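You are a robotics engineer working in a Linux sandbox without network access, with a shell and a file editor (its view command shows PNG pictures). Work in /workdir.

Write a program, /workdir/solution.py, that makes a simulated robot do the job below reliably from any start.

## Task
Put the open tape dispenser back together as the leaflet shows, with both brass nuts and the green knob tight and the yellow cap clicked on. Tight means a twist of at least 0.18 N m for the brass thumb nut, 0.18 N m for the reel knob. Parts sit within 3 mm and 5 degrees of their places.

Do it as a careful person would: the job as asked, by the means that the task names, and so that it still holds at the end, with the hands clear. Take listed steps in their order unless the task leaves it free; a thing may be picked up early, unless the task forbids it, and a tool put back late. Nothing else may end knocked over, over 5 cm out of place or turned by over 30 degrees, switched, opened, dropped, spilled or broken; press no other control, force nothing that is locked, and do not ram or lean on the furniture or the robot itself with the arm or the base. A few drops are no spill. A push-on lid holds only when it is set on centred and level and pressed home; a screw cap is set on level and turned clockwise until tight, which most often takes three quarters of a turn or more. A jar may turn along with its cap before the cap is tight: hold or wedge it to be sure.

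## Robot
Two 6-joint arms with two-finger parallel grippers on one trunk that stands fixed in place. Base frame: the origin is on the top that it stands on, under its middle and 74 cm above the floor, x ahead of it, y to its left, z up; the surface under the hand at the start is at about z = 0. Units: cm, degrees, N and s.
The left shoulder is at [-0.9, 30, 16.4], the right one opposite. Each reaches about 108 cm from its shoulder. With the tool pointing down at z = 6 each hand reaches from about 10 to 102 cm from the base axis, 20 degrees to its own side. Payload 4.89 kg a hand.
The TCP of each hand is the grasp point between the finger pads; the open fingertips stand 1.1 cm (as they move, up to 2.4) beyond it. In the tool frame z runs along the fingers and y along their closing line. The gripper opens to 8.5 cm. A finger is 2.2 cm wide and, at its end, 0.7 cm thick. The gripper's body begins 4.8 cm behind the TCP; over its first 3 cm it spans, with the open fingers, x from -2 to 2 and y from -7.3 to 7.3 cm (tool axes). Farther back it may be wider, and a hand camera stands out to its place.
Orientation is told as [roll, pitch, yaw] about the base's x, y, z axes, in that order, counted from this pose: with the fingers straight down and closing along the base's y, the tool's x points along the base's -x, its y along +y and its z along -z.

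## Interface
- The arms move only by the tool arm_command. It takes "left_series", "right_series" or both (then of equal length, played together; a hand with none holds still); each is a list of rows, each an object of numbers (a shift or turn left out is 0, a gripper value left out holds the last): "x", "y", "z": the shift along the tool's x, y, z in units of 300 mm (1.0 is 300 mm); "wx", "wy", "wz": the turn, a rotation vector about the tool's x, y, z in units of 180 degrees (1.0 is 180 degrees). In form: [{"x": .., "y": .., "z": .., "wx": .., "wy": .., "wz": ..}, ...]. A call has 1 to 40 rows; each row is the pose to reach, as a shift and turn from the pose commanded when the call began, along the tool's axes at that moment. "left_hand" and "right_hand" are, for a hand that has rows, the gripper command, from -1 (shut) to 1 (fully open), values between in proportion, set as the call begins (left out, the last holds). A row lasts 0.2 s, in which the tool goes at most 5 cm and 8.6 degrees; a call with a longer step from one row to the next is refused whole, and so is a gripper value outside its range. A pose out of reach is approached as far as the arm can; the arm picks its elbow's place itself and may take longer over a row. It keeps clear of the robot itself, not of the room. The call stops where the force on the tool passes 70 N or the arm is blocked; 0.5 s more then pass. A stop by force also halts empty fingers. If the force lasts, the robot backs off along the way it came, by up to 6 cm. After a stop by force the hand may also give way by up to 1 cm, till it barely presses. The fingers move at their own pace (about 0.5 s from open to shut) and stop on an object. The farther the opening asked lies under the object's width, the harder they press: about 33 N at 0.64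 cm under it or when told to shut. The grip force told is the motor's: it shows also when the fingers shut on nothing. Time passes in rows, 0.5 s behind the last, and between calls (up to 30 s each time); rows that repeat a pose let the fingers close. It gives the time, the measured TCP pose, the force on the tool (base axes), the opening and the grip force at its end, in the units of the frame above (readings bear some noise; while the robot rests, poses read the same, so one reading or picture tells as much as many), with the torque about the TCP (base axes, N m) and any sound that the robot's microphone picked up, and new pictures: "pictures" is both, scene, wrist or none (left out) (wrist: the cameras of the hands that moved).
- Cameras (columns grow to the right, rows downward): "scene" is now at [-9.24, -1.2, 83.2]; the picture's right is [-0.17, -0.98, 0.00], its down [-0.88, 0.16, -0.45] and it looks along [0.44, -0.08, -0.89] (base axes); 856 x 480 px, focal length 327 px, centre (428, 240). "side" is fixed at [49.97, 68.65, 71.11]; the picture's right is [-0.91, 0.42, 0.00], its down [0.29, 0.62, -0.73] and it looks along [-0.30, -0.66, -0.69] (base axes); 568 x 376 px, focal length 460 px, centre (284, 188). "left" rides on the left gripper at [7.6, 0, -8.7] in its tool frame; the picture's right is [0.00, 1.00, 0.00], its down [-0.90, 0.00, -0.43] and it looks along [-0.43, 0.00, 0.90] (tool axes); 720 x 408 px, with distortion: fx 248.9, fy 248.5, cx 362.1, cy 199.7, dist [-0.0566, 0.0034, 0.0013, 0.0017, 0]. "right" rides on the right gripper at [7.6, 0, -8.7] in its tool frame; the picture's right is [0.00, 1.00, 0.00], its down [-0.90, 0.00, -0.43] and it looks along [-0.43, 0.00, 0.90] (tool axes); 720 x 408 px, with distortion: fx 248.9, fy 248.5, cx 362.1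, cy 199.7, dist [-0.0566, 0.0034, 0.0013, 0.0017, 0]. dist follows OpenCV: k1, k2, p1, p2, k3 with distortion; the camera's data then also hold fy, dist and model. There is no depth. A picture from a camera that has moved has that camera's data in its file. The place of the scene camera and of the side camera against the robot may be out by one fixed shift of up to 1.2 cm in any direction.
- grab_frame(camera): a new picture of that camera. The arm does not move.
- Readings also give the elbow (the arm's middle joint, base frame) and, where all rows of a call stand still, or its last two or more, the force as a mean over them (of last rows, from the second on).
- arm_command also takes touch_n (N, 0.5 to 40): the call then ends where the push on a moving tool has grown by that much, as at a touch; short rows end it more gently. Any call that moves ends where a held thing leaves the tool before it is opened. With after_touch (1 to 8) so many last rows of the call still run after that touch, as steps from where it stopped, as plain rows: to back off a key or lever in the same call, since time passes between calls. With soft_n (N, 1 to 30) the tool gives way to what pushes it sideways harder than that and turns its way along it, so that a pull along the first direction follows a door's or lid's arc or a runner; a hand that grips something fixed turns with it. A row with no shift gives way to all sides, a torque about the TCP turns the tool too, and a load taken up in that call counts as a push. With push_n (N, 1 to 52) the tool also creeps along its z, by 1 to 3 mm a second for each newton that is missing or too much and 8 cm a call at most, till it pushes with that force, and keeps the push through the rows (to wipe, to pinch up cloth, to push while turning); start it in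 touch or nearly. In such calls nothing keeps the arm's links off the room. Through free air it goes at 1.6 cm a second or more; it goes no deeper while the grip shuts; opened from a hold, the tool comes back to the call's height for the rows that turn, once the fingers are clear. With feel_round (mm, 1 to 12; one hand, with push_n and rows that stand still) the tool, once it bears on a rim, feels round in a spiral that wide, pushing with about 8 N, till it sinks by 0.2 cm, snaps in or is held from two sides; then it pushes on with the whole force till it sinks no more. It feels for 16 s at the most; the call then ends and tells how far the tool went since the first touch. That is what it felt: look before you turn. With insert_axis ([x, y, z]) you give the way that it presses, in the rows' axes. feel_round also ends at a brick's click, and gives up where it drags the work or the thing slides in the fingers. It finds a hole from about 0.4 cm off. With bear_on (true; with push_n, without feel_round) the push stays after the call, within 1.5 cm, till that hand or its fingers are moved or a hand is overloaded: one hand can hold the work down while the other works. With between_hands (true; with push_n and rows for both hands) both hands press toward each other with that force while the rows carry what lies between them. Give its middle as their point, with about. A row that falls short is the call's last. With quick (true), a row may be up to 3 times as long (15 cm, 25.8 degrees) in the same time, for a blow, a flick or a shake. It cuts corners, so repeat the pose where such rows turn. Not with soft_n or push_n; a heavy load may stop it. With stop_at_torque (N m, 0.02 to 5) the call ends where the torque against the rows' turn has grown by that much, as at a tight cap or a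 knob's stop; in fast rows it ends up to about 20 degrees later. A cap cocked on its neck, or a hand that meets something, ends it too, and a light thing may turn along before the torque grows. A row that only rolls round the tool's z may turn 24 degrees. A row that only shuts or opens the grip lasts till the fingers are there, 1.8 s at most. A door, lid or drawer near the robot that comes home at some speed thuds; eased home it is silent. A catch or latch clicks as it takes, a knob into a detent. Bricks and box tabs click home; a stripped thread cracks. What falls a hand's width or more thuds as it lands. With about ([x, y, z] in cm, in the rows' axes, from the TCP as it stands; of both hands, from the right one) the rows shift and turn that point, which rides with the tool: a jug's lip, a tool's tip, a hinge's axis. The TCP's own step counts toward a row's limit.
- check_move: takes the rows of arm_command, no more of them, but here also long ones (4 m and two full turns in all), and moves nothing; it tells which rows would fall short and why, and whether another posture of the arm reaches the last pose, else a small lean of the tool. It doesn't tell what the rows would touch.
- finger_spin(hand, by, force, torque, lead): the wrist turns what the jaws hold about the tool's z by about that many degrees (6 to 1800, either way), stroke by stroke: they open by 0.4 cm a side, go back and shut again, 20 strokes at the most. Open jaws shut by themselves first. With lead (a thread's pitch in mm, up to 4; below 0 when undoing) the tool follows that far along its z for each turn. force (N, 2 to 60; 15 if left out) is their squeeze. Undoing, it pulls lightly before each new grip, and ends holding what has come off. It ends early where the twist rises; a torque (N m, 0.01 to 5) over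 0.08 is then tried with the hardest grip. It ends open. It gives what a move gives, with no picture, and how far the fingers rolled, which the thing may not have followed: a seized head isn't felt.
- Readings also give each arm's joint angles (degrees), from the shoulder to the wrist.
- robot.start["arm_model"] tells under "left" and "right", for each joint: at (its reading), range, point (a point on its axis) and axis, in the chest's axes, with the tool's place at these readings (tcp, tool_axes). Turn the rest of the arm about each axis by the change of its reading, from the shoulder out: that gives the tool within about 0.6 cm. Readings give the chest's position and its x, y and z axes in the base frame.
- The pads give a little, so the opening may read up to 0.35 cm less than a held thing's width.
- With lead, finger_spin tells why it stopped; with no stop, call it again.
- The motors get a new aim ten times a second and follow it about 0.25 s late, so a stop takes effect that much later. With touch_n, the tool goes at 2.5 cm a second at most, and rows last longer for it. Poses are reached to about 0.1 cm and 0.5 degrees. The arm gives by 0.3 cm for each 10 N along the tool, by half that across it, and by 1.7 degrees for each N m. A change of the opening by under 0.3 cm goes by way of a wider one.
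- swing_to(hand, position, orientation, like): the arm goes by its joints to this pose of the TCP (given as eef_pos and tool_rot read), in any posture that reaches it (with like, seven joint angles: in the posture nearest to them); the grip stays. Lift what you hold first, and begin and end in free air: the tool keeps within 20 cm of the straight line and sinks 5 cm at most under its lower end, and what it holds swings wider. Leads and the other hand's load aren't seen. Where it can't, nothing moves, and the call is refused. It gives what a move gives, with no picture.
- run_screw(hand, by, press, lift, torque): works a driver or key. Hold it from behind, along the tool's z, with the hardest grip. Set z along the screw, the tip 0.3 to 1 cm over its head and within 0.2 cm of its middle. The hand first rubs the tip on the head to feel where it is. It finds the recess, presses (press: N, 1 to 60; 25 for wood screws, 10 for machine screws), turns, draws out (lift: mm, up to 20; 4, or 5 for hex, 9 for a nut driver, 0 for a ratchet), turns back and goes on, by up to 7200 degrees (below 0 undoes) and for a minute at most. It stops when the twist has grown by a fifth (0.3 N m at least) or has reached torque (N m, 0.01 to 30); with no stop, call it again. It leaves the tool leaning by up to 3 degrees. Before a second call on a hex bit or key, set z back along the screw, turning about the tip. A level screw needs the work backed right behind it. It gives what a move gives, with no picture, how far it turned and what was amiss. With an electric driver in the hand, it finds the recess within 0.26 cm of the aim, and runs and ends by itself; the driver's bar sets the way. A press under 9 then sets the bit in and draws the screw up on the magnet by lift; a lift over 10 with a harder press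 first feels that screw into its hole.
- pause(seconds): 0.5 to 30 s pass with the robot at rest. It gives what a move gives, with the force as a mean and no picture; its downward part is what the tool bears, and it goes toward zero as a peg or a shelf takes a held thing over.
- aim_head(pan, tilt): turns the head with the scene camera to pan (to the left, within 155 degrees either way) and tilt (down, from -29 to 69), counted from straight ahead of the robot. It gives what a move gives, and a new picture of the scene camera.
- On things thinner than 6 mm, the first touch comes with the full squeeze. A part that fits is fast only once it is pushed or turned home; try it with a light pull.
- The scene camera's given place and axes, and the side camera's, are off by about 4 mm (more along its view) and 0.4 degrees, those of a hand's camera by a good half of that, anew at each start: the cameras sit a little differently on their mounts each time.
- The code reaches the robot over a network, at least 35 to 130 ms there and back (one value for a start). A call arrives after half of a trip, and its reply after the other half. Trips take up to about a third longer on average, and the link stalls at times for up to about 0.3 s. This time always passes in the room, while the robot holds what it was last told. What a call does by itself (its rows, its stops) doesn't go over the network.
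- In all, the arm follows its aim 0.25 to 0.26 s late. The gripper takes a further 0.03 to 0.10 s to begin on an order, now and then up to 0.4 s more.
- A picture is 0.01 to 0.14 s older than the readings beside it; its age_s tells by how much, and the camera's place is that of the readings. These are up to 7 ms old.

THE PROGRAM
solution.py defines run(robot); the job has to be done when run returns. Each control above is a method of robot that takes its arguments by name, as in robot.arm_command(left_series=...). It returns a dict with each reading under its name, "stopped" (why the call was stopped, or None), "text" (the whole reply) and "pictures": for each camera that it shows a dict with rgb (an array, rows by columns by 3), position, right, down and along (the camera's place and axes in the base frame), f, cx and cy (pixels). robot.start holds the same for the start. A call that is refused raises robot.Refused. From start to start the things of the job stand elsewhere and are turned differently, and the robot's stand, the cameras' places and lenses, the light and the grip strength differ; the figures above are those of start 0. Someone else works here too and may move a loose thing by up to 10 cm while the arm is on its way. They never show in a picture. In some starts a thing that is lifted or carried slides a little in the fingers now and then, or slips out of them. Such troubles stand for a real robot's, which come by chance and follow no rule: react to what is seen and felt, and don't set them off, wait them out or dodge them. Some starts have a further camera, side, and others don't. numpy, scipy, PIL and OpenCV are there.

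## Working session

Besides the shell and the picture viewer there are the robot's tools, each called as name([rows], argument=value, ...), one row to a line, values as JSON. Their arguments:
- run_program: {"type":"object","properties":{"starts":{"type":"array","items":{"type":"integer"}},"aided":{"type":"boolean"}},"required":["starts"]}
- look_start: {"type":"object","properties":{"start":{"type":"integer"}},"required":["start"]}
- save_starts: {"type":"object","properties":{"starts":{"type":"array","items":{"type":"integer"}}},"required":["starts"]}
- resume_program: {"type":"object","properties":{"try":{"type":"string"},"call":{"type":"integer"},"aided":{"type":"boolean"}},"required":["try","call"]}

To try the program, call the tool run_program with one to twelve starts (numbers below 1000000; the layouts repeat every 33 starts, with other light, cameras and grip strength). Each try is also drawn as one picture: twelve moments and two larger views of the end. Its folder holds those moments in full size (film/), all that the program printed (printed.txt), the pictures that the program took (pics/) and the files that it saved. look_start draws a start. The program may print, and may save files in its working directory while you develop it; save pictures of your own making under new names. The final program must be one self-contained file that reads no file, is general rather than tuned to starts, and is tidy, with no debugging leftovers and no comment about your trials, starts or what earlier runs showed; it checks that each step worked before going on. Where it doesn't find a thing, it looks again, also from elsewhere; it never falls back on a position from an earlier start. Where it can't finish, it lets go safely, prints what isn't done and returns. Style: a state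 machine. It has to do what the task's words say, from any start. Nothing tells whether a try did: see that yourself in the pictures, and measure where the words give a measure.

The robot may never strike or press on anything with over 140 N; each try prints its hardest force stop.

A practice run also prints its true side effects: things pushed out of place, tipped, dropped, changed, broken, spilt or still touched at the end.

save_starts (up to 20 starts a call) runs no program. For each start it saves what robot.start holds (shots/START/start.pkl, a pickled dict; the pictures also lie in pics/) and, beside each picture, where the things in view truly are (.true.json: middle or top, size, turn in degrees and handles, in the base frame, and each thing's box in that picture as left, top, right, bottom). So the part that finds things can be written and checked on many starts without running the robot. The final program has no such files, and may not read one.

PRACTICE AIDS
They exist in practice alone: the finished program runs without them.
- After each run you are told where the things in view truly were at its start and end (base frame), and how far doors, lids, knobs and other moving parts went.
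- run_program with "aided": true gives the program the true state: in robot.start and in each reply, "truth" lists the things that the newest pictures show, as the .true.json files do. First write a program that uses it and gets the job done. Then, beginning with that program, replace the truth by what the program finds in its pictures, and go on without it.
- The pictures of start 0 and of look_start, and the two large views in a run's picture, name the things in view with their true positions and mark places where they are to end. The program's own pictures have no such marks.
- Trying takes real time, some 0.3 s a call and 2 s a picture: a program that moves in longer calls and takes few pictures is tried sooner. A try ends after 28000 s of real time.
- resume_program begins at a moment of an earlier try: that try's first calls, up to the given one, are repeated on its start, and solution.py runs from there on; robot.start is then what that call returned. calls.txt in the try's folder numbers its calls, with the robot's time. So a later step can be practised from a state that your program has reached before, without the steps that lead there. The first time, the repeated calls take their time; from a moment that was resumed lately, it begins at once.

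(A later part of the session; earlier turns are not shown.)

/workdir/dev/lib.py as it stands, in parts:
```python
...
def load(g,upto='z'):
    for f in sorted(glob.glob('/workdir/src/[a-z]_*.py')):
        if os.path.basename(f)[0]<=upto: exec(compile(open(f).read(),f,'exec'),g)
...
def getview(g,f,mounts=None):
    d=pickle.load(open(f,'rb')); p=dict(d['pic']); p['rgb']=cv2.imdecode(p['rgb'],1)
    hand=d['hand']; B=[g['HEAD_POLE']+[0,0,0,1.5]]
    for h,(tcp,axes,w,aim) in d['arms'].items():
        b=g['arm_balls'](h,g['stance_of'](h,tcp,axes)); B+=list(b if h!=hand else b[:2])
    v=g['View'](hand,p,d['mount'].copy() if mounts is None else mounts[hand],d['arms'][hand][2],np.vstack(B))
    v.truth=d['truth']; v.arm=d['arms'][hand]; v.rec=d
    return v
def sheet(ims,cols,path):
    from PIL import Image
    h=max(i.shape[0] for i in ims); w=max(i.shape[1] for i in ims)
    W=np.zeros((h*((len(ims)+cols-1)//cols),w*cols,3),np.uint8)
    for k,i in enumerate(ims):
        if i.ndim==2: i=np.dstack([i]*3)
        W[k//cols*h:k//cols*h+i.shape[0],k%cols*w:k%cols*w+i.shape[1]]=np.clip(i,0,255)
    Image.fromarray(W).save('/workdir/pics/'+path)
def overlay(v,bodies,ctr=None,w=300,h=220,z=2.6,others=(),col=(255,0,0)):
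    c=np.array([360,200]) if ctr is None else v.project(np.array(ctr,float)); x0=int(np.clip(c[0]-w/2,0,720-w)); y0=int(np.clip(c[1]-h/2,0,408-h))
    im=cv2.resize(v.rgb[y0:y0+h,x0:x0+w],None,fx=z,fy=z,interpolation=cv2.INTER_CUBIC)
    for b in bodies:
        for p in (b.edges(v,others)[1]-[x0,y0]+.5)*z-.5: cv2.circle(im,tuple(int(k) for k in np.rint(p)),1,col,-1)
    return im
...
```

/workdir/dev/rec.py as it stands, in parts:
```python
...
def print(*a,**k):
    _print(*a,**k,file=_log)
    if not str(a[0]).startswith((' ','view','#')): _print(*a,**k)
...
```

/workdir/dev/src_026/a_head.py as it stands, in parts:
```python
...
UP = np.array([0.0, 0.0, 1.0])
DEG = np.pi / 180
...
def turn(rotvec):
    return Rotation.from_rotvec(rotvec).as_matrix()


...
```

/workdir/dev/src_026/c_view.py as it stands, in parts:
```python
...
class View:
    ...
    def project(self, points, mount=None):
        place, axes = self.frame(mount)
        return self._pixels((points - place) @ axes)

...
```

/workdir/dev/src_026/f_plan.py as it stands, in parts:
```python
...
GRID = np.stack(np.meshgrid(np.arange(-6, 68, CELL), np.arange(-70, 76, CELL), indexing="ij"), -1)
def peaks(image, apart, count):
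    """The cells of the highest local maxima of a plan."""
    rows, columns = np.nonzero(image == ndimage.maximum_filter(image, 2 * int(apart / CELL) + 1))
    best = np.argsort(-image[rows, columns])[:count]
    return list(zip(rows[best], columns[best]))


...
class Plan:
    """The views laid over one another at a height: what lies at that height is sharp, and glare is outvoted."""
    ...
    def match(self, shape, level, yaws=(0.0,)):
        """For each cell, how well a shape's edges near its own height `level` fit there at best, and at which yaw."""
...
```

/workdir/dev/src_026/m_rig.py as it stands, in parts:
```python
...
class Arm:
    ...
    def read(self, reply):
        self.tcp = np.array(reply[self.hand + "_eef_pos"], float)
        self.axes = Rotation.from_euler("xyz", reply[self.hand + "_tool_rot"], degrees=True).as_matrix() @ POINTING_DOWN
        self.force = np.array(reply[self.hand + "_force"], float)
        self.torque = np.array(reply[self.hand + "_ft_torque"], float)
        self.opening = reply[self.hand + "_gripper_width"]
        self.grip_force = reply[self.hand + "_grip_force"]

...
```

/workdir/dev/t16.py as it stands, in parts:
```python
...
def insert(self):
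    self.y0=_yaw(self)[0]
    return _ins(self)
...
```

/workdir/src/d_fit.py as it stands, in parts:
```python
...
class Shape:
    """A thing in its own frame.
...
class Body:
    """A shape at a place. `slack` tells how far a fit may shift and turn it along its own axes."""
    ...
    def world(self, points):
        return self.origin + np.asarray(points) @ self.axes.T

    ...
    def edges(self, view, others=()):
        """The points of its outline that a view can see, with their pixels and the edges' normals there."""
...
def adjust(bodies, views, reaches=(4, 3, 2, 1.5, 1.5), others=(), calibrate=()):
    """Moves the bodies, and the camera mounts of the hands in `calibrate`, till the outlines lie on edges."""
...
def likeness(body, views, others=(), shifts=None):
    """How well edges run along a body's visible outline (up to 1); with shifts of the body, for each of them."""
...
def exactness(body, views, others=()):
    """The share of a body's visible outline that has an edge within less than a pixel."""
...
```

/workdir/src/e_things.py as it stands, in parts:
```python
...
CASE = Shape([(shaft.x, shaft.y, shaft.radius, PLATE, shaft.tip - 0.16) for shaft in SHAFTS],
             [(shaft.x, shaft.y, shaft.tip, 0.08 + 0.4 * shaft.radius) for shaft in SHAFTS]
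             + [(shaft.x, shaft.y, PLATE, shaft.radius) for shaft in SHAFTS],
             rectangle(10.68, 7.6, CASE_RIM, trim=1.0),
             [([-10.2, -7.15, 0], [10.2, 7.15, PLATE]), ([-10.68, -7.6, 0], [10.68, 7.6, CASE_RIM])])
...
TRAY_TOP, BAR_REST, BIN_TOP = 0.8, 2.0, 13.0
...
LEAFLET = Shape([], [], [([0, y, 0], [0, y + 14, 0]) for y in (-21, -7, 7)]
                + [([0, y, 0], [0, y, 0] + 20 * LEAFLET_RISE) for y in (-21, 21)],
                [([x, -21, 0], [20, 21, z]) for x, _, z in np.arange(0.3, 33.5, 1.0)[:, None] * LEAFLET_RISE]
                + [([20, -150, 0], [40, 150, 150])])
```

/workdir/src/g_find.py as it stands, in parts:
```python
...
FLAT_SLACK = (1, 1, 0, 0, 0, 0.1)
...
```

View /workdir/pics/a.png

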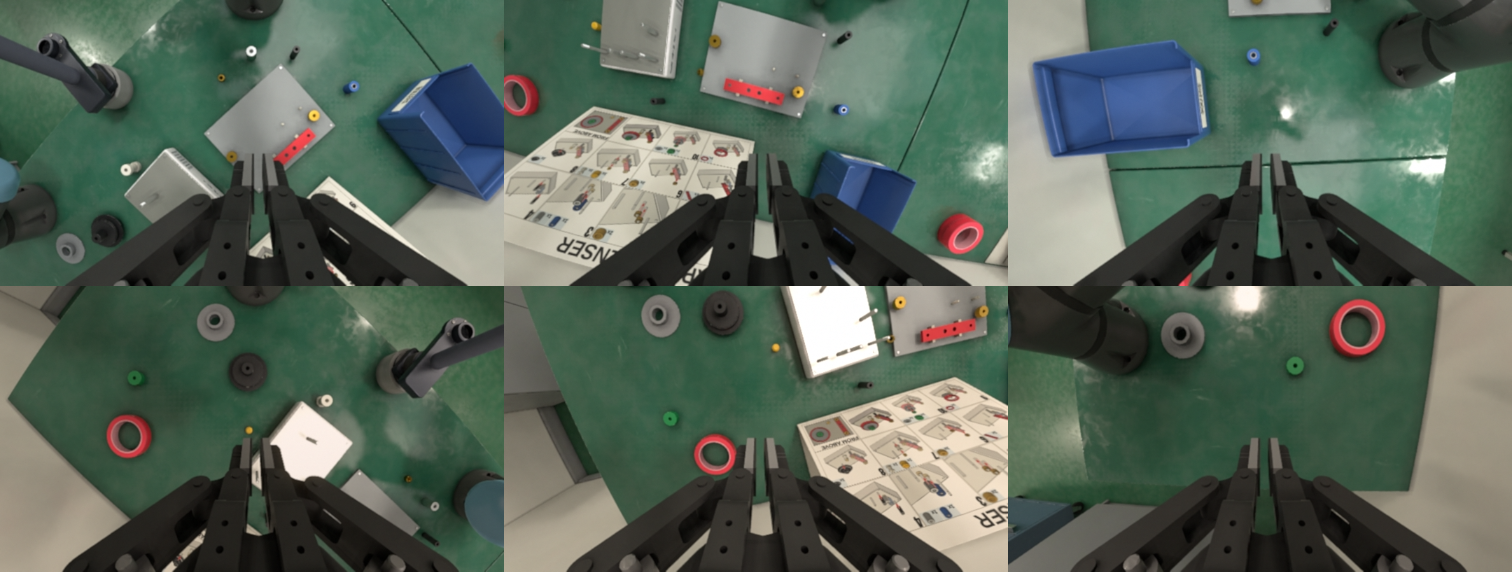

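```bash
cd /workdir && cat src/d_fit.py | sed -n 1,260p; cat > dev/r3.py <<'EOF'
import sys,re; sys.path.insert(0,'/workdir/dev')
from lib import *
load(globals())
def surveys(run):
    L=open('/workdir/runs/%s/log.txt'%run).read().split('\n'); out=[]; cur=None
    for l in L:
        if l.startswith('##'):
            cur=[] if 'SURVEY' in l else None
            if cur is not None: out.append(cur)
            elif out and len(out[-1]) and not isinstance(out[-1][-1],str): out[-1].append('s%04d'%int(l.split()[1]))
        elif l.startswith('view') and cur is not None: cur.append(int(l.split()[1]))
    return [o for o in out if o and isinstance(o[-1],str)]
if __name__=='__main__':
  for run in sys.argv[1:]:
    for k,s in enumerate(surveys(run)[:2]):
        d=pickle.load(open('/workdir/runs/%s/%s.pkl'%(run,s[-1]),'rb'))
        V=[getview(globals(),'/workdir/runs/%s/v%03d.pkl'%(run,i)) for i in s[:-1][:10]]
        case=Body(CASE,*d['case'],FLAT_SLACK); plan=Plan(V,TRAY_TOP/2); yaws=np.arange(-21,22,1.5)*DEG
        score,yaw=plan.match(LEAFLET,0,yaws)
        B=[Body(LEAFLET,[*GRID[c],0],turn(yaw[c]*UP),FLAT_SLACK) for c in peaks(score,1.5,10)]
        if k: B.append(Body(LEAFLET,best.origin,best.axes,FLAT_SLACK))
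        for b in B: adjust([b],V,(6,4,2.5,1.5),[case])
        sc=[likeness(b,V,[case]) for b in B]; o=np.argsort(sc)[::-1]
        if not k: best=B[o[0]]
        print(run,k,' '.join('%d[%.0f %.0f %.0f°]%.2f'%(i,*B[i].origin[:2],np.degrees(np.arctan2(B[i].axes[1,0],B[i].axes[0,0])),sc[i]) for i in o[:4]),flush=True)
EOF
timeout 500 python dev/r3.py 029_start26 026_start26 029_start18 027_start17 027_start19 027_start21 027_start30 026_start0 026_start3 026_start5 026_start7 026_start9 026_start11 024_start2 024_start10
```

```text
# ---------------------------------------------------------------- fitting shapes to pictures

def outside(excess):
    """The distance from a solid, given by how far a point lies beyond it in each of its directions."""
    excess = np.asarray(excess)
    return np.sqrt((np.maximum(excess, 0) ** 2).sum(0)) + np.minimum(excess.max(0), 0)


class Shape:
    """A thing in its own frame.

    Its bulk is posts (x, y, radius, foot, top) and blocks (low corner, high corner);
    its edges are the posts' sides, level circles (x, y, z, radius) and lines (start, end).
    """

    def __init__(self, posts=(), circles=(), lines=(), blocks=(), spacing=0.3):
        self.posts, self.blocks = np.reshape(posts, (-1, 5)), np.reshape(blocks, (-1, 2, 3))
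        self.spacing = spacing
        points, tangents = [np.zeros((0, 3))], [np.zeros((0, 3))]
        for x, y, z, radius in circles:
            angles = np.linspace(0, 2 * np.pi, int(np.clip(2 * np.pi * radius / spacing, 12, 48)), endpoint=False)
            points.append([x, y, z] + radius * heading(angles))
            tangents.append(heading(angles + np.pi / 2))
        for start, end in np.reshape(lines, (-1, 2, 3)):
            points.append(self._spread(start, end))
            tangents.append(np.tile(unit(end - start), (len(points[-1]), 1)))
        self.points, self.tangents = np.vstack(points), np.vstack(tangents)

    def _spread(self, start, end):
        count = int(np.clip(np.linalg.norm(end - start) / self.spacing, 1, 20))
        return start + (end - start) * (np.arange(count)[:, None] + 0.5) / count

    def joined(self, part, offset):
        """This shape with another one added at an offset."""
        both = Shape(np.vstack([self.posts, part.posts + offset[[0, 1, 2, 2, 2]] * [1, 1, 0, 1, 1]]),
                     blocks=np.vstack([self.blocks, part.blocks + offset]))
        both.points, both.tangents = np.vstack([self.points, part.points + offset]), np.vstack([self.tangents, part.tangents])
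        return both

    def distance(self, points, limit):
        """How far each point is from the bulk, below 0 inside it; beyond the limit, only a lower bound."""
        x, y, radius, foot, top = self.posts.T
        corners = np.vstack([*self.blocks, np.c_[x - radius, y - radius, foot], np.c_[x + radius, y + radius, top]])
        distance = outside(np.maximum(corners.min(0) - points, points - corners.max(0)).T)
        close = distance < limit
        if close.any():
            near = points[close].T[:, :, None]
            round_ones = outside([np.hypot(near[0] - x, near[1] - y) - radius, np.maximum(near[2] - top, foot - near[2])])
            square_ones = outside(np.maximum(self.blocks[:, 0].T[:, None] - near, near - self.blocks[:, 1].T[:, None]))
            distance[close] = np.hstack([round_ones, square_ones]).min(1)
        return distance

    def hides(self, points, eye):
        """Which of these points the bulk covers from the eye."""
        ray = np.where(np.abs(eye - points) < 1e-6, 1e-6, eye - points)
        faces = np.sort([(self.blocks[:, :1] + 0.03 - points) / ray, (self.blocks[:, 1:] - 0.03 - points) / ray], axis=0)
        boxed = faces[0].max(2).clip(0) < faces[1].min(2).clip(None, 1)
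        x, y, radius, foot, top = self.posts.T[:, :, None]
        ends = np.sort([(foot + 0.03 - points[:, 2]) / ray[:, 2], (top - 0.03 - points[:, 2]) / ray[:, 2]], axis=0).clip(0, 1)
        dx, dy = points[:, 0] - x, points[:, 1] - y
        nearest = np.clip(-(dx * ray[:, 0] + dy * ray[:, 1]) / np.maximum((ray[:, :2] ** 2).sum(1), 1e-9), *ends)
        inside = np.hypot(dx + nearest * ray[:, 0], dy + nearest * ray[:, 1]) < radius - 0.03
        return (inside & (ends[1] > ends[0])).any(0) | boxed.any(0)

    def outline(self, eye):
        """Points on the edges that show from the eye, and the edges' directions there."""
        points, tangents = [self.points], [self.tangents]
        for x, y, radius, foot, top in self.posts:
            away = np.hypot(eye[0] - x, eye[1] - y)
            if away > 1.5 * radius and top - foot > 0.5:
                sides = heading(np.arctan2(eye[1] - y, eye[0] - x) + np.arccos(radius / away) * np.array([1, -1]))
                for side in radius * sides:
                    points.append(self._spread(side + [x, y, foot], side + [x, y, top]))
                    tangents.append(np.tile(UP, (len(points[-1]), 1)))
        points, tangents = np.vstack(points), np.vstack(tangents)
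        seen = ~self.hides(points, eye)
        return points[seen], tangents[seen]


class Body:
    """A shape at a place. `slack` tells how far a fit may shift and turn it along its own axes."""

    def __init__(self, shape, origin, axes=np.eye(3), slack=(1, 1, 0, 0, 0, 0)):
        self.shape, self.origin, self.axes = shape, np.array(origin, float), np.array(axes, float)
        self.slack = np.array(slack, float)

    def local(self, points):
        return (points - self.origin) @ self.axes

    def world(self, points):
        return self.origin + np.asarray(points) @ self.axes.T

    def distance(self, points, limit=10.0):
        return self.shape.distance(self.local(points), limit)

    def hides(self, points, eye):
        return self.shape.hides(self.local(points), self.local(eye))

    def edges(self, view, others=()):
        """The points of its outline that a view can see, with their pixels and the edges' normals there."""
        points, tangents = self.shape.outline(self.local(view.place))
        points, tangents = self.world(points), tangents @ self.axes.T
        pixels = view.project(points)
        along = view.project(points + 0.05 * tangents) - pixels
        seen = view.sees(pixels) & (np.linalg.norm(along, axis=1) > 0.06)
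        for other in others:
            if other is not self:
                seen &= ~other.hides(points, view.place)
        return points[seen], pixels[seen], unit(along[seen, ::-1] * [1, -1])


def nearest_edges(view, pixels, normals, reach):
    """How far along each normal the picture has an edge, and how distinct that is (0 to 1)."""
    steps = np.arange(-reach - 1, reach + 1.1, 0.5)
    line = pixels[:, None] + steps[:, None] * normals[:, None]
    aside = 0.5 * normals[:, None, ::-1] * [1, -1]
    profile = (view.sample(line + aside) + view.sample(line - aside)) / 2
    slope, steps = np.linalg.norm(profile[:, 2:] - profile[:, :-2], axis=2), steps[1:-1]
    inner = slope[:, 1:-1]
    peaks = (inner >= slope[:, 2:]) * (inner > slope[:, :-2]) * inner * np.exp(-1.4 * (steps[1:-1] / reach) ** 2)
    best, each = peaks.argmax(1) + 1, np.arange(len(pixels))
    before, peak, after = slope[each, best - 1], slope[each, best], slope[each, best + 1]
    offset = steps[best] + np.clip(0.25 * (before - after) / np.minimum(before - 2 * peak + after, -1e-6), -0.5, 0.5)
    return offset, (peaks.max(1) > 0) * peak ** 2 / (peak ** 2 + 10.0 ** 2)


MOUNT_SLACK = np.array([0.3, 0.3, 0.5, 0.3 * DEG, 0.3 * DEG, 0.3 * DEG])


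def adjust(bodies, views, reaches=(4, 3, 2, 1.5, 1.5), others=(), calibrate=()):
    """Moves the bodies, and the camera mounts of the hands in `calibrate`, till the outlines lie on edges."""
    slack = np.concatenate([body.slack for body in bodies] + [MOUNT_SLACK] * len(calibrate))
    mounts = [next(view.mount for view in views if view.hand == hand) for hand in calibrate]
    moved = np.concatenate([np.zeros(6 * len(bodies)), *mounts]) / np.maximum(slack, 1e-9)
    for reach in reaches:
        blocks, misses, weights = [], [], []
        for (index, body), view in itertools.product(enumerate(bodies), views):
            points, pixels, normals = body.edges(view, others)
            if len(points) < 6:
                continue
            miss, weight = nearest_edges(view, pixels, normals, reach)
            shift = ((view.project(points[:, None] + 0.01 * np.eye(3)) - pixels[:, None]) * normals[:, None]).sum(2) / 0.01
            block = np.zeros((len(points), len(slack)))
            block[:, 6 * index:6 * index + 6] = np.hstack([shift @ body.axes,
                                                           np.cross(points - body.origin, shift) @ body.axes])
            if view.hand in calibrate:
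                first = 6 * (len(bodies) + calibrate.index(view.hand))
                block[:, first:first + 6] = -np.hstack([shift @ view.given_axes,
                                                        np.cross(points - view.place, shift) @ view.given_axes])
            blocks.append(block * slack), misses.append(miss), weights.append(weight)
        if not blocks:
            return
        block, miss, weight = np.vstack(blocks), np.concatenate(misses), np.concatenate(weights)
        step = np.zeros(len(slack))
        for scale in np.geomspace(reach, max(reach / 5, 0.35), 4):
            robust = weight / (1 + ((miss - block @ step) / scale) ** 2)
            step = np.linalg.solve(block.T @ (block * robust[:, None]) + np.eye(len(slack)),
                                   block.T @ (robust * miss) - moved)
        moved += step
        changes = (step * slack).reshape(-1, 6)
        for body, change in zip(bodies, changes):
            body.origin, body.axes = body.world(change[:3]), body.axes @ turn(change[3:])
        for mount, change in zip(mounts, changes[len(bodies):]):
            mount += change


def likeness(body, views, others=(), shifts=None):
    """How well edges run along a body's visible outline (up to 1); with shifts of the body, for each of them."""
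    tried = np.zeros((1, 3)) if shifts is None else shifts
    total, count = np.zeros(len(tried)), 5
    for view in views:
        points, pixels, normals = body.edges(view, others)
        if len(points):
            gradient = (view.project(points[:, None] + 0.1 * np.eye(3)) - pixels[:, None]) / 0.1
            shifted = pixels + np.tensordot(tried, gradient, (1, 1))
            total += (view.sample(shifted, view.grain) * doubled_angle(normals)).sum((1, 2))
            count += len(points)
    return total[0] / count if shifts is None else total / count


def exactness(body, views, others=()):
    """The share of a body's visible outline that has an edge within less than a pixel."""
    total, count = 0.0, 5
    for view in views:
        points, pixels, normals = body.edges(view, others)
        if len(points):
            miss, weight = nearest_edges(view, pixels, normals, 2)
            total, count = total + weight @ np.exp(-1.4 * miss ** 2), count + len(points)
    return total / count


def snap(body, views, shifts, others=()):
    """Moves a body by the best of these shifts and returns its likeness there."""
    scores = likeness(body, views, others, shifts)
    body.origin = body.origin + shifts[scores.argmax()]
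    return scores.max()


def level_shifts(reach, step):
    steps = np.arange(-reach, reach + step / 2, step)
    return np.array([(x, y, 0) for x in steps for y in steps if np.hypot(x, y) < 1.1 * reach])
029_start26 0 0[53 4 3°]0.63 1[43 13 -0°]0.30 4[51 35 5°]0.25 7[51 62 -3°]0.23
029_start26 1 0[51 -20 13°]0.78 1[44 13 -1°]0.37 5[24 31 -0°]0.37 3[44 30 -0°]0.34
026_start26 0 0[53 4 3°]0.62 1[43 13 -0°]0.30 4[51 35 5°]0.25 6[51 62 -3°]0.23
026_start26 1 0[52 -21 12°]0.75 5[24 31 -0°]0.37 1[44 13 -1°]0.36 2[44 30 -0°]0.33
029_start18 0 0[53 -1 5°]0.73 4[24 16 0°]0.35 6[44 23 -0°]0.33 5[39 -14 -10°]0.25
029_start18 1 10[53 -1 5°]0.81 0[53 -1 5°]0.81 8[44 23 -0°]0.36 7[24 17 0°]0.35
027_start17 0 0[53 16 2°]0.61 7[24 49 0°]0.37 8[24 51 0°]0.37 4[44 48 -0°]0.27
027_start17 1 10[54 16 2°]0.77 0[54 16 2°]0.76 1[44 38 0°]0.39 2[44 43 -0°]0.39
027_start19 0 0[45 5 -0°]0.74 1[64 -43 1°]0.46 6[65 51 0°]0.43 8[65 38 0°]0.37
027_start19 1 10[45 5 0°]0.82 0[45 5 0°]0.82 1[65 -43 0°]0.56 7[65 51 0°]0.44
027_start21 0 0[55 -5 1°]0.71 2[23 12 -0°]0.29 8[23 19 0°]0.29 9[23 22 0°]0.29
027_start30 0 0[55 -9 -1°]0.64 1[44 12 -1°]0.46 5[24 19 -0°]0.35 4[24 13 -0°]0.33
027_start30 1 10[55 -9 -2°]0.76 0[55 -9 -2°]0.76 1[44 13 -1°]0.40 6[23 18 -0°]0.36
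026_start0 0 0[55 -15 -1°]0.63 3[24 3 1°]0.43 5[24 19 -0°]0.40 4[44 20 0°]0.28
026_start3 0 0[55 4 1°]0.78 5[44 32 -0°]0.41 3[44 29 -0°]0.37 7[44 36 -0°]0.36
026_start5 0 0[54 5 -0°]0.76 1[44 31 0°]0.41 2[44 27 0°]0.41 4[44 24 0°]0.40
026_start7 0 0[55 -12 2°]0.66 4[24 20 0°]0.39 1[44 9 0°]0.34 3[44 16 0°]0.34
026_start7 1 0[55 -12 3°]0.78 10[55 -12 3°]0.78 9[24 26 -0°]0.37 7[24 18 -0°]0.36
026_start9 0 0[54 7 2°]0.61 9[51 74 -4°]0.33 5[51 72 -3°]0.27 7[51 70 -5°]0.26
026_start11 0 0[55 -1 -1°]0.75 1[44 32 -0°]0.42 2[44 39 -0°]0.37 7[24 24 -1°]0.34
024_start2 0 0[48 2 2°]0.68 8[39 30 0°]0.28 1[38 7 -2°]0.26 2[38 4 -2°]0.25
024_start2 1 0[48 2 2°]0.85 10[48 2 2°]0.85 6[19 29 -0°]0.37 7[19 25 -0°]0.35
024_start10 0 0[55 5 -0°]0.77 5[44 40 -0°]0.35 3[43 23 -3°]0.33 1[43 18 -3°]0.30
```

```bash
cd /workdir && cat > dev/r4.py <<'EOF'
import sys; sys.path.insert(0,'/workdir/dev')
from r3 import *
run='029_start26'; S=surveys(run); ims=[]
for s in S[:2]:
    d=pickle.load(open('/workdir/runs/%s/%s.pkl'%(run,s[-1]),'rb')); B=Body(LEAFLET,*d['fx'][1][:2])
    for i in (2,7):
        v=getview(globals(),'/workdir/runs/%s/v%03d.pkl'%(run,s[i])); ims.append(overlay(v,[B],None,720,408,1.0))
    print(s, [(t['name'],t['centre']) for i in s[:-1] for t in getview(globals(),'/workdir/runs/%s/v%03d.pkl'%(run,i)).truth or [] if 'leaf' in t['name'] or 'bin' in t['name'] or 'tray' in t['name']][:3])
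sheet(ims,2,'a.png')
EOF
python dev/r4.py
```

```text
[0, 1, 2, 3, 4, 5, 6, 7, 8, 9, 10, 11, 12, 13, 14, 15, 16, 17, 's0041'] []
[53, 54, 55, 56, 57, 58, 59, 60, 61, 62, 's0180'] []
```

View /workdir/pics/a.png

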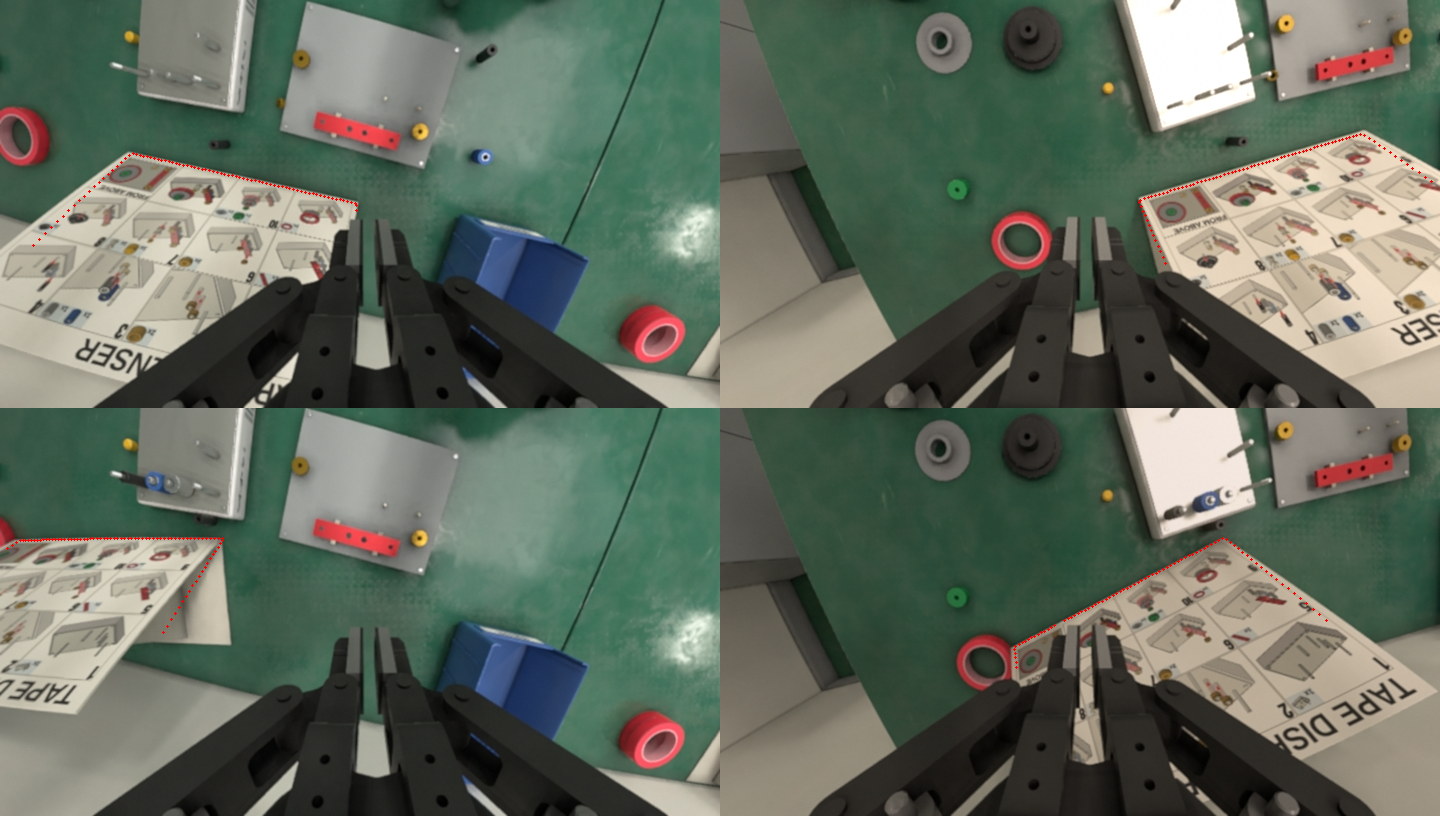

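```bash
cd /workdir && cat > dev/r5.py <<'EOF'
import sys; sys.path.insert(0,'/workdir/dev')
from r3 import *
run=sys.argv[1]; d=pickle.load(open('/workdir/runs/%s/s0041.pkl'%run,'rb')); B=Body(LEAFLET,*d['fx'][1][:2])
print(' '.join('%d:%.1f'%(i,likeness(B,[v])) for i in range(int(sys.argv[2])) for v in [getview(globals(),'/workdir/runs/%s/v%03d.pkl'%(run,i))] if len(B.edges(v)[0])>25))
EOF
python dev/r5.py 029_start26 56; python dev/r5.py 026_start26 56; awk '/^  /{ if (match($0,/F\[[^]]*\]/)) { s=substr($0,RSTART+2,RLENGTH-3); n=split(s,a," "); m=sqrt(a[1]^2+a[2]^2+a[3]^2); if (m>2.5) print NR": "substr($0,1,170)} }' runs/029_start26/log.txt | head; sed -n '1,75p' runs/029_start26/log.txt | cut -c1-125 | grep -v "^view"
```

```text
0:0.3 2:0.7 5:0.6 7:0.2 11:0.5 12:0.4 13:0.7 15:0.6 17:0.9 20:0.7 21:0.7 22:0.8 23:0.7 24:0.8 25:0.5 26:0.7 27:0.5 28:0.8 30:0.4 34:0.8 35:0.8 38:0.8 39:0.8 42:0.9 43:0.9 46:0.7 47:0.7 48:-0.0 49:-0.0 50:-0.1 51:-0.0 52:0.0 53:-0.1 55:0.1
0:0.2 2:0.6 5:0.5 7:0.2 11:0.3 12:0.3 13:0.7 15:0.7 17:0.9 20:0.7 21:0.7 22:0.8 23:0.7 24:0.8 25:0.6 26:0.6 28:0.8 29:0.8 30:0.7 34:0.9 35:0.9 38:0.9 39:0.9 42:0.9 43:0.9 46:0.7 47:0.7 48:-0.0 49:0.1 50:-0.0 51:0.0 52:0.0 53:-0.1 55:0.0
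164:   278.2 l n2 {'push_n': 10, 'feel_round': 4} -> [40.21 -5.84  9.36] [0.1, -0.5, -71.2] F[-0.5  2.1  1.9] T[ 0.05 -0.02  0.01] w2.42 g33 ['the left tool went since the fir
447:   842.3 l n2 {'push_n': 10, 'feel_round': 4} -> [39.86  0.94 13.06] [-0.3, -0.4, -11.2] F[-1.9  3.3  1.2] T[0.   0.06 0.  ] w2.50 g34 ['the left tool went since the first
736:   1515.7 r n9 {'touch_n': 3} -> [ 40.02 -27.39   3.69] [0.0, 0.3, 0.0] F[-1.   0.2  3.8] T[0.08 0.05 0.02] w1.59 g34 ["stopped in row 8 (right hand): the force on the too
753:   1534.1 r n9 {'touch_n': 3} -> [ 39.93 -27.51   3.65] [0.0, -0.2, 0.2] F[-2.4  0.1  2.2] T[0.02 0.05 0.02] w1.65 g34 ["stopped in row 9 (right hand): the force on the to
## 0 0 SURVEY bush on the pinch shaft
  1.2 aim_head l n0 {'pan': 0, 'tilt': 60} -> [54.06 15.02 29.02] [0.0, 0.0, 0.0] F[-0.1 -0.4 -0.3] T[0.01 0.03 0.  ] w8.51 g
  2.4 l n3 {} -> [44.84 17.49 34.23] [-0.1, -0.2, 0.0] F[-0.5  0.1 -0.1] T[-0.01  0.    0.03] w8.51 g0 
  2.4 r n3 {} -> [ 47.38 -22.02  34.13] [0.0, 0.0, 0.0] F[0.3 0.  0.8] T[-0.04 -0.02 -0.01] w8.51 g0 
  5.9 l n14 {'left_hand': -0.86} -> [28.02 14.06 27.92] [0.3, 10.9, -93.0] F[-0.1  0.7  0. ] T[ 0.02  0.02 -0.03] w0.58 g0 
  8.6 l n9 {'left_hand': -0.86} -> [34.   17.01 32.  ] [0.0, 22.1, -41.9] F[-0.2  0.2  0.2] T[-0.01  0.04  0.03] w0.58 g0 
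  11.5 l n10 {'left_hand': -0.86} -> [47.01 24.98 32.98] [-0.3, 12.1, 15.2] F[-0.5  0.2  1.3] T[-0.03  0.01  0.01] w0.58 g0 
  14.7 l n11 {'left_hand': -0.86} -> [38.01 57.92 26.92] [0.1, 16.0, 87.9] F[-0.2  0.6  0.7] T[ 0.   -0.03  0.04] w0.58 g0 
  17.6 l n10 {'left_hand': -0.86} -> [37.93 37.88 27.05] [-0.1, 14.1, 150.0] F[-0.4  0.  -0.5] T[ 0.    0.01 -0.01] w0.58 g0 
  21.2 r n14 {'right_hand': -0.86} -> [ 28.04 -14.1   27.96] [-0.2, 10.9, 93.1] F[-0.1  0.4 -0.6] T[ 0.01 -0.02 -0.01] w0.63 
  23.9 r n9 {'right_hand': -0.86} -> [ 34.01 -16.98  31.94] [0.1, 22.1, 42.1] F[ 0.2 -0.3  0.4] T[-0.01  0.02  0.04] w0.63 g0
  26.8 r n10 {'right_hand': -0.86} -> [ 47.02 -24.99  32.96] [0.0, 12.0, -15.0] F[-0.5  0.1 -0.6] T[-0.01 -0.02  0.  ] w0.63 
  29.9 r n11 {'right_hand': -0.86} -> [ 38.03 -58.02  26.94] [0.1, 16.2, -88.0] F[ 0.6  0.  -0.9] T[0.03 0.03 0.  ] w0.63 g0 
  32.8 r n10 {'right_hand': -0.86} -> [ 37.93 -37.97  27.01] [0.0, 13.9, -149.9] F[-0.3  1.  -0.3] T[0.   0.01 0.04] w0.63 g0
  50.5 r n40 {'right_hand': -0.86} -> [26.7  -4.31 15.56] [0.1, 15.1, 164.9] F[ 0.2 -0.4  0.2] T[-0.02 -0.01  0.01] w0.63 g0 
  51.3 r n1 {'right_hand': -0.86} -> [26.71 -4.32 15.56] [0.1, 15.0, 164.9] F[-0.7 -0.5  0. ] T[-0.03 -0.01  0.03] w0.63 g0 
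  55.1 r n14 {'right_hand': -0.86} -> [32.02 -6.02 17.25] [-0.2, -20.1, 75.2] F[0.4 0.7 0. ] T[ 0.02 -0.03 -0.01] w0.63 g0 
  58.9 r n14 {'right_hand': -0.86} -> [37.49 -7.2  15.59] [-0.1, 15.0, -14.9] F[-0.4 -0.2 -0.2] T[0.01 0.03 0.02] w0.63 g0 
  62.4 r n13 {'right_hand': -0.86} -> [32.05 -7.11 17.17] [0.0, -9.9, -95.0] F[ 0.5  0.2 -0.1] T[ 0.01  0.   -0.01] w0.63 g0 
  66.6 r n15 {} -> [ 44.43 -67.23  34.1 ] [0.1, 0.1, -49.9] F[ 0.1  0.8 -0.6] T[ 0.    0.01 -0.01] w0.63 g0 
  75.2 l n40 {'left_hand': -0.86} -> [26.91 -6.88 15.54] [-0.1, 15.0, -165.0] F[-0.5  0.2 -0.2] T[-0.01  0.01  0.  ] w0.58 g0
  76.0 l n1 {'left_hand': -0.86} -> [26.92 -6.87 15.54] [0.0, 15.0, -165.0] F[0.7 1.1 0.5] T[ 0.01 -0.01 -0.03] w0.58 g0 
  79.7 l n14 {'left_hand': -0.86} -> [32.21 -5.03 17.27] [-0.1, -20.1, -74.9] F[-1.  -0.1 -0.4] T[ 0.01  0.03 -0.01] w0.58 g0
  83.5 l n14 {'left_hand': -0.86} -> [37.71 -3.97 15.61] [0.0, 15.0, 15.2] F[ 0.4 -0.7  0.8] T[-0.01  0.01 -0.01] w0.58 g0 
  87.0 l n13 {'left_hand': -0.86} -> [32.14 -3.97 17.16] [0.0, -9.9, 95.0] F[0.2 0.6 0.9] T[-0.06  0.    0.01] w0.58 g0 
# survey case [32.36 -5.34  0.  ] 0.55
## 41 87 CHOOSE bush on the pinch shaft
## 41 87 APPROACH bush on the pinch shaft
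  118.5 l n25 {} -> [19.39 86.   34.2 ] [0.2, 0.1, 90.0] F[-0.3  0.6 -0.2] T[-0.01  0.01  0.02] w0.58 g0 
  124.7 r n28 {'right_hand': 0.08} -> [16.78 21.54  7.83] [-0.2, 0.0, 64.0] F[-0.2  0.4  0.1] T[-0.03  0.   -0.01] w4.61 g0 
# approach True [16.77 21.59  0.45] [-0.12 -0.03  0.  ] 0.51
## 44 125 GRASP bush on the pinch shaft
  125.9 r n2 {'right_hand': -0.29} -> [16.72 21.53  3.93] [-0.2, 0.0, 64.0] F[-0.6  0.4  0.1] T[ 0.02 -0.01 -0.01] w2.99 g0 
  127.2 r n2 {'touch_n': 5} -> [16.85 21.63  2.63] [-0.2, 0.0, 64.0] F[-0.2  1.  -0.1] T[ 0.   -0.05  0.01] w2.99 g0 
  128.2 r n2 {'touch_n': 5} -> [16.72 21.64  2.65] [-0.2, 0.0, 64.0] F[ 0.2  0.6 -0.8] T[ 0.01 -0.01  0.  ] w2.99 g0 
  129.2 r n2 {'touch_n': 5} -> [16.82 21.63  2.62] [-0.2, 0.0, 64.0] F[-0.4  0.6 -0.4] T[-0.01 -0.01  0.  ] w2.99 g0 
  130.9 r n4 {'right_hand': -1.0} -> [16.81 21.63  2.61] [-0.2, 0.0, 64.0] F[-0.5  0.6  0.9] T[-0.02  0.01  0.03] w1.55 g34 
# grip [-0.03  0.03  0.  ] 0.2 0.66
## 50 131 ALIGN bush on the pinch shaft
  134.7 r n14 {} -> [40.18 -6.07 15.22] [-0.2, 0.1, 93.9] F[ 0.  -0.4 -1.3] T[0.   0.   0.02] w1.55 g34 
# grip [-0.    0.   -0.05] 0.22 0.52
# case [-0.06 -0.05  0.  ] 0.1 0.78
## 52 135 INSERT bush on the pinch shaft
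  137.1 r n2 {'touch_n': 5} -> [40.22 -5.94 12.46] [-0.2, 0.1, 93.9] F[-0.2  0.7 -0.1] T[ 0.   -0.02 -0.03] w1.55 g34 
  138.1 r n2 {'touch_n': 5} -> [40.22 -6.03 12.46] [-0.2, 0.1, 93.9] F[-0.3 -0.5 -0.7] T[0.   0.   0.02] w1.55 g34 
# engage [-0.03 -0.   10.35]
  141.1 r n3 {'touch_n': 6} -> [40.23 -6.05  7.61] [-0.2, 0.1, 93.9] F[ 0.1 -0.2  0.2] T[-0.02  0.05  0.  ] w1.55 g34 ["stopp
# inserted 5.05 5.0
  142.7 r n4 {'right_hand': -0.29} -> [40.23 -6.05  7.6 ] [-0.2, 0.1, 93.9] F[0.3 0.6 0.9] T[0. 0. 0.] w3.05 g0 
  144.1 r n4 {} -> [40.2  -6.06 15.94] [-0.3, 0.1, 93.9] F[ 0.7 -0.3 -0.5] T[-0.01  0.02  0.01] w3.05 g0 
## 57 144 CHECK bush on the pinch shaft
# case [-0.02 -0.    0.  ] 0.03 0.82
# check 1 5.0 5.0 0.3
```

```bash
cd /workdir && awk '/^view 45/{c=1} /^view 53/{exit} c' runs/029_start26/log.txt | cut -c1-190; python - <<'EOF'
import sys; sys.path.insert(0,'/workdir/dev')
from lib import *
load(globals())
V=[getview(globals(),'/workdir/runs/029_start26/v%03d.pkl'%i) for i in (46,47,48,49)]
sheet([v.rgb for v in V],2,'a.png')
for v in V: print([(t['name'],t['centre']) for t in v.truth if 'sleeve' in t['name']])
EOF
```

```text
view 45 right true [24.3, 38.0, 2.0] tilt 0 off(tool) [-0.09  0.04 -0.  ]
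# grip [-0.03  0.08 -0.  ] 0.1 0.52
## 141 328 ALIGN sleeve on the pinch-side stud
  332.3 r n18 {} -> [ 40.63 -10.34  16.97] [-0.1, 0.1, 49.5] F[-0.1  0.1  0. ] T[-0.01 -0.01  0.01] w1.49 g34 
view 46 right true [40.7, -10.3, 15.0] tilt 1 off(tool) [-0.05 -0.11 -0.13]
# grip [-0.    0.   -0.09] 0.1 0.5
# case [-0.01 -0.01  0.  ] 0.19 0.75
## 143 332 INSERT sleeve on the pinch-side stud
  334.2 r n2 {'touch_n': 5} -> [ 40.54 -10.35  15.28] [-0.1, 0.1, 49.5] F[ 0.  -0.1  0.3] T[ 0.01 -0.02 -0.01] w1.49 g34 
# engage [ 0.05 -0.01 13.27]
  337.8 r n3 {'touch_n': 6} -> [ 40.5  -10.36   8.98] [0.1, -0.1, 49.6] F[-0.2  1.5 -0.2] T[ 0.04 -0.02  0.03] w1.49 g34 ["stopped in row 3 (right hand): the force on the tool changed by as 
# inserted 4.97 5.0
  339.4 r n4 {'right_hand': -0.31} -> [ 40.5  -10.36   8.98] [0.1, -0.1, 49.6] F[ 0.2 -0.7 -0.3] T[ 0.03  0.01 -0.01] w3.01 g0 
  340.8 r n4 {} -> [ 40.54 -10.34  15.8 ] [0.1, -0.1, 49.6] F[ 0.5 -0.2  0.1] T[0.04 0.02 0.  ] w3.01 g0 
## 147 341 CHECK sleeve on the pinch-side stud
view 47 right true [48.4, 0.7, 2.0] tilt 0 off(tool) [ 12.71 -42.47  -0.1 ]
# case [-0.01 -0.    0.  ] 0.04 0.75
# check 1 5.0 5.0 0.59
## 148 341 CHOOSE sleeve on the feed-side stud
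## 148 341 APPROACH sleeve on the feed-side stud
  348.3 r n14 {} -> [ 44.34 -67.26  34.21] [0.2, 0.2, -50.1] F[ 0.1 -0.1 -0.5] T[-0.01 -0.01  0.  ] w3.01 g0 
  356.9 l n40 {'left_hand': 0.07} -> [48.37  0.62  8.17] [-0.1, 0.1, -40.4] F[0.2 0.3 0.2] T[ 0.    0.   -0.03] w4.56 g0 
  358.4 l n1 {'left_hand': 0.07} -> [48.39  0.63  8.13] [-0.1, 0.0, -40.4] F[ 0.7 -0.1  0.4] T[ 0.    0.01 -0.02] w4.56 g0 
view 48 left true [43.9, -2.3, 2.0] tilt 0 off(tool) [ 1.57 -5.17  0.01]
# approach True [48.41 -0.02  2.  ] [-0.04 -0.64  0.  ] -0.2
## 152 358 INSPECT sleeve on the feed-side stud
  363.4 l n19 {'left_hand': -0.86} -> [44.78 -5.55  9.51] [-0.3, 24.9, -120.3] F[ 0.7 -0.1  0.2] T[0.   0.03 0.  ] w0.57 g0 
view 49 left true [43.9, -2.3, 2.0] tilt 0 off(tool) [-4.36 -2.46 -2.01]
  368.4 l n19 {'left_hand': -0.86} -> [49.49 -0.22 12.13] [0.1, -9.7, -30.2] F[ 0.2 -0.7 -0.1] T[ 0.    0.01 -0.02] w0.57 g0 
view 50 left true [43.9, -2.3, 2.0] tilt 0 off(tool) [ 2.42 -4.81 -0.42]
  373.4 l n19 {'left_hand': -0.86} -> [51.73  6.58  9.4 ] [0.2, 24.9, 60.0] F[0.7 0.  0.4] T[-0.05  0.    0.  ] w0.57 g0 
view 51 left true [43.9, -2.3, 2.0] tilt 0 off(tool) [4.35 2.47 2.03]
  382.1 l n38 {'left_hand': -0.86} -> [47.23  0.86 12.69] [-0.1, -10.0, 170.0] F[-0.5  0.3 -0.9] T[ 0.01 -0.04 -0.05] w0.57 g0 
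view 52 left true [43.9, -2.3, 2.0] tilt 0 off(tool) [-3.91  3.66  0.68]
# inspect 4 [47.6  -0.93  0.77] 90.0 -0.04
## 160 382 SURVEY sleeve on the feed-side stud
  386.8 l n16 {'left_hand': -0.86} -> [28.12 14.05 28.14] [-0.1, 10.6, -92.9] F[-0.5  0.2  0.2] T[-0.03  0.    0.02] w0.57 g0 
[('pillar sleeve', [48.4, 0.7, 2.0]), ('pillar sleeve', [40.7, -10.3, 15.0])]
[('pillar sleeve', [48.4, 0.7, 2.0]), ('pillar sleeve', [40.6, -10.3, 7.0])]
[('pillar sleeve', [43.9, -2.3, 2.0]), ('pillar sleeve', [40.6, -10.3, 7.0])]
[('pillar sleeve', [43.9, -2.3, 2.0]), ('pillar sleeve', [40.6, -10.3, 7.0])]
```

View /workdir/pics/a.png

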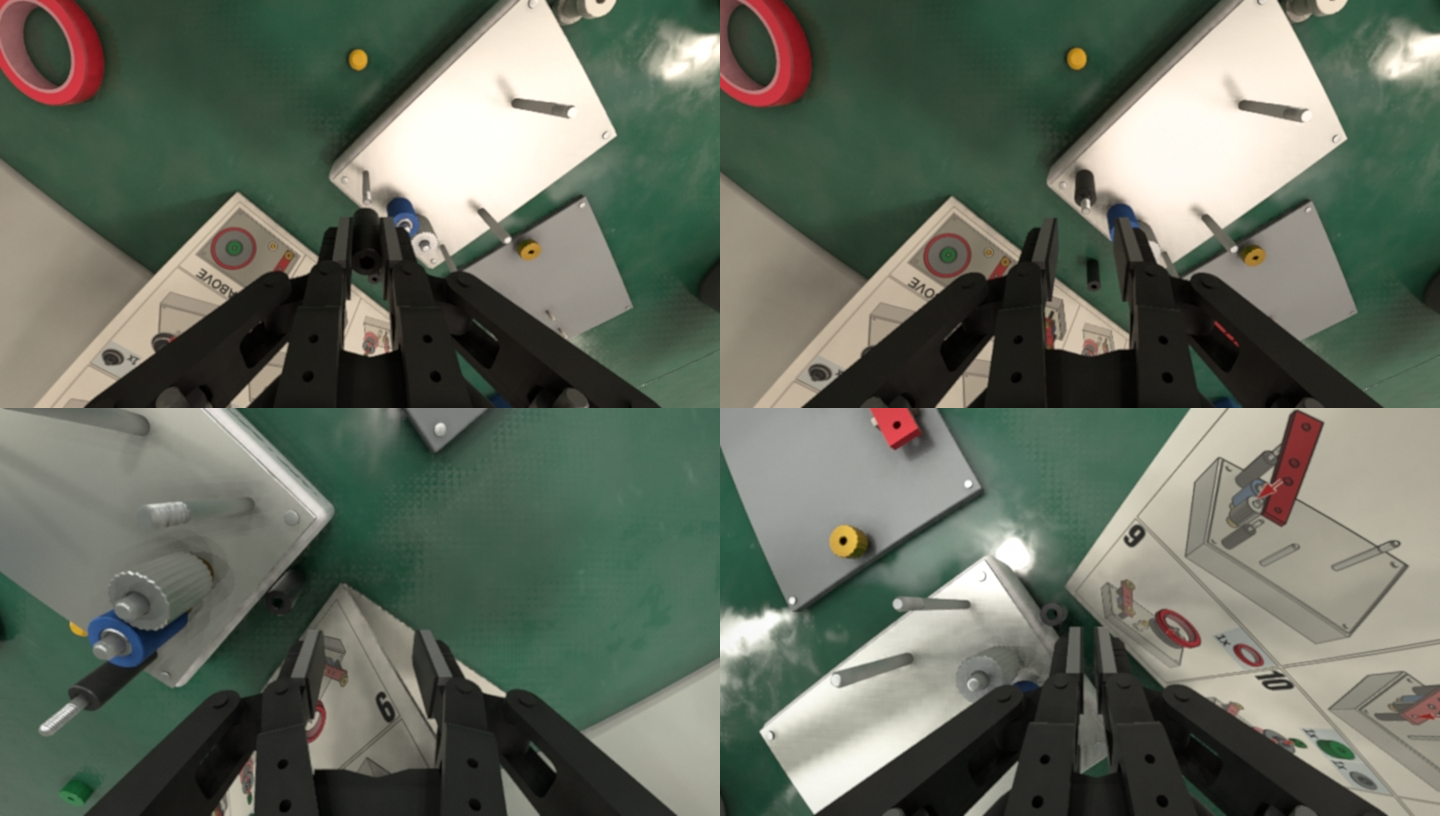

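```bash
cd /workdir && cat > dev/r6.py <<'EOF'
import sys; sys.path.insert(0,'/workdir/dev')
from r3 import *
for run in ('029_start26','027_start19','027_start17','027_start21','027_start30','026_start5','024_start2','026_start7'):
    d=pickle.load(open('/workdir/runs/%s/s%04d.pkl'%(run,int(surveys(run)[0][-1][1:])),'rb'))
    V=[getview(globals(),'/workdir/runs/%s/v%03d.pkl'%(run,i),d['mounts']) for i in range(18)]
    tr=[t for v in V for t in v.truth or [] if 'leaf' in t['name']][:1]
    B=Body(LEAFLET,*d['fx'][1][:2],FLAT_SLACK); best=[]
    for a in range(50,76,1):
        r=np.array([np.cos(a*DEG),0,np.sin(a*DEG)])
        b=Body(Shape([],[],[([0,y,0],[0,y+14,0]) for y in (-21,-7,7)]+[([0,y,0]+k*r,[0,y,0]+(k+14)*r) for y in (-21,21) for k in (0,14)]),B.origin,B.axes,FLAT_SLACK)
        adjust([b],V,(3,2,1.5)); best.append((round(exactness(b,V),2),a,b))
    s,a,b=max(best,key=lambda t:t[0]); r=np.array([np.cos(a*DEG),0,np.sin(a*DEG)])
    top=max((round(exactness(Body(Shape([],[],[([0,y,0]+L*r,[0,y+14,0]+L*r) for y in (-21,-7,7)]),b.origin,b.axes),V),2),L) for L in np.arange(26,36,0.2))
    print(run,s,a,b.origin,top,tr)
EOF
python dev/r6.py
```

```text
029_start26 0.54 63 [53.471  4.176  0.   ] (np.float64(0.43), np.float64(27.399999999999995)) []
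027_start19 0.51 61 [44.554  5.042  0.   ] (np.float64(0.45), np.float64(27.399999999999995)) [{'name': 'dispenser leaflet', 'centre': [54.2, 5.0, 13.3], 'size': [42.0, 19.3, 26.5], 'yaw': -90.0, 'tilt': 0, 'foot_top_z': [0.0, 26.5]}]
027_start17 0.43 60 [53.848 16.093  0.   ] (np.float64(0.46), np.float64(27.199999999999996)) [{'name': 'dispenser leaflet', 'centre': [63.2, 16.3, 13.3], 'size': [42.0, 19.3, 26.5], 'yaw': -88.0, 'tilt': 0, 'foot_top_z': [0.0, 26.5]}]
027_start21 0.54 57 [55.159 -4.599  0.   ] (np.float64(0.47), np.float64(26.999999999999996)) []
027_start30 0.41 57 [54.951 -8.983  0.   ] (np.float64(0.32), np.float64(30.199999999999985)) [{'name': 'dispenser leaflet', 'centre': [64.3, -9.2, 13.3], 'size': [42.0, 19.3, 26.5], 'yaw': -92.0, 'tilt': 0, 'foot_top_z': [0.0, 26.5]}]
026_start5 0.51 62 [54.664  4.932  0.   ] (np.float64(0.61), np.float64(27.399999999999995)) [{'name': 'dispenser leaflet', 'centre': [64.2, 5.0, 13.3], 'size': [42.0, 19.3, 26.5], 'yaw': -90.0, 'tilt': 0, 'foot_top_z': [0.0, 26.5]}]
024_start2 0.5 56 [48.066  2.225  0.   ] (np.float64(0.73), np.float64(29.999999999999986)) []
026_start7 0.47 60 [ 54.859 -12.334   0.   ] (np.float64(0.67), np.float64(30.399999999999984)) [{'name': 'dispenser leaflet', 'centre': [64.3, -11.7, 13.3], 'size': [42.0, 19.3, 26.5], 'yaw': -87.0, 'tilt': 0, 'foot_top_z': [0.0, 26.5]}]
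```

```bash
cd /workdir && cat > dev/r7.py <<'EOF'
import sys; sys.path.insert(0,'/workdir/dev')
from r3 import *
ims=[]
for run,sn,idx in (('029_start26','s0180',(55,60)),('029_start26','s0041',(2,7))):
    d=pickle.load(open('/workdir/runs/%s/%s.pkl'%(run,sn),'rb'))
    for i in idx:
        v=getview(globals(),'/workdir/runs/%s/v%03d.pkl'%(run,i),d['mounts']); im=v.rgb.copy()
        for a,col in ((54,(255,0,0)),(62,(0,0,255))):
            r=np.array([np.cos(a*DEG),0,np.sin(a*DEG)]); L=26.5/r[2]; B=Body(LEAFLET,*d['fx'][1][:2])
            P=[[0,y,0]+k*r for y in (-21,21) for k in np.linspace(0,L,40)]+[[0,y,0]+L*r for y in np.linspace(-21,21,50)]+[[19.3,y,0] for y in np.linspace(-21,21,30)]
            for p in v.project(B.world(np.array(P))):
                if np.isfinite(p).all() and abs(p).max()<2000: cv2.circle(im,tuple(int(k) for k in np.rint(p)),1,col,-1)
        ims.append(im)
sheet(ims,2,'a.png')
EOF
python dev/r7.py
```

```text
(no output)
```

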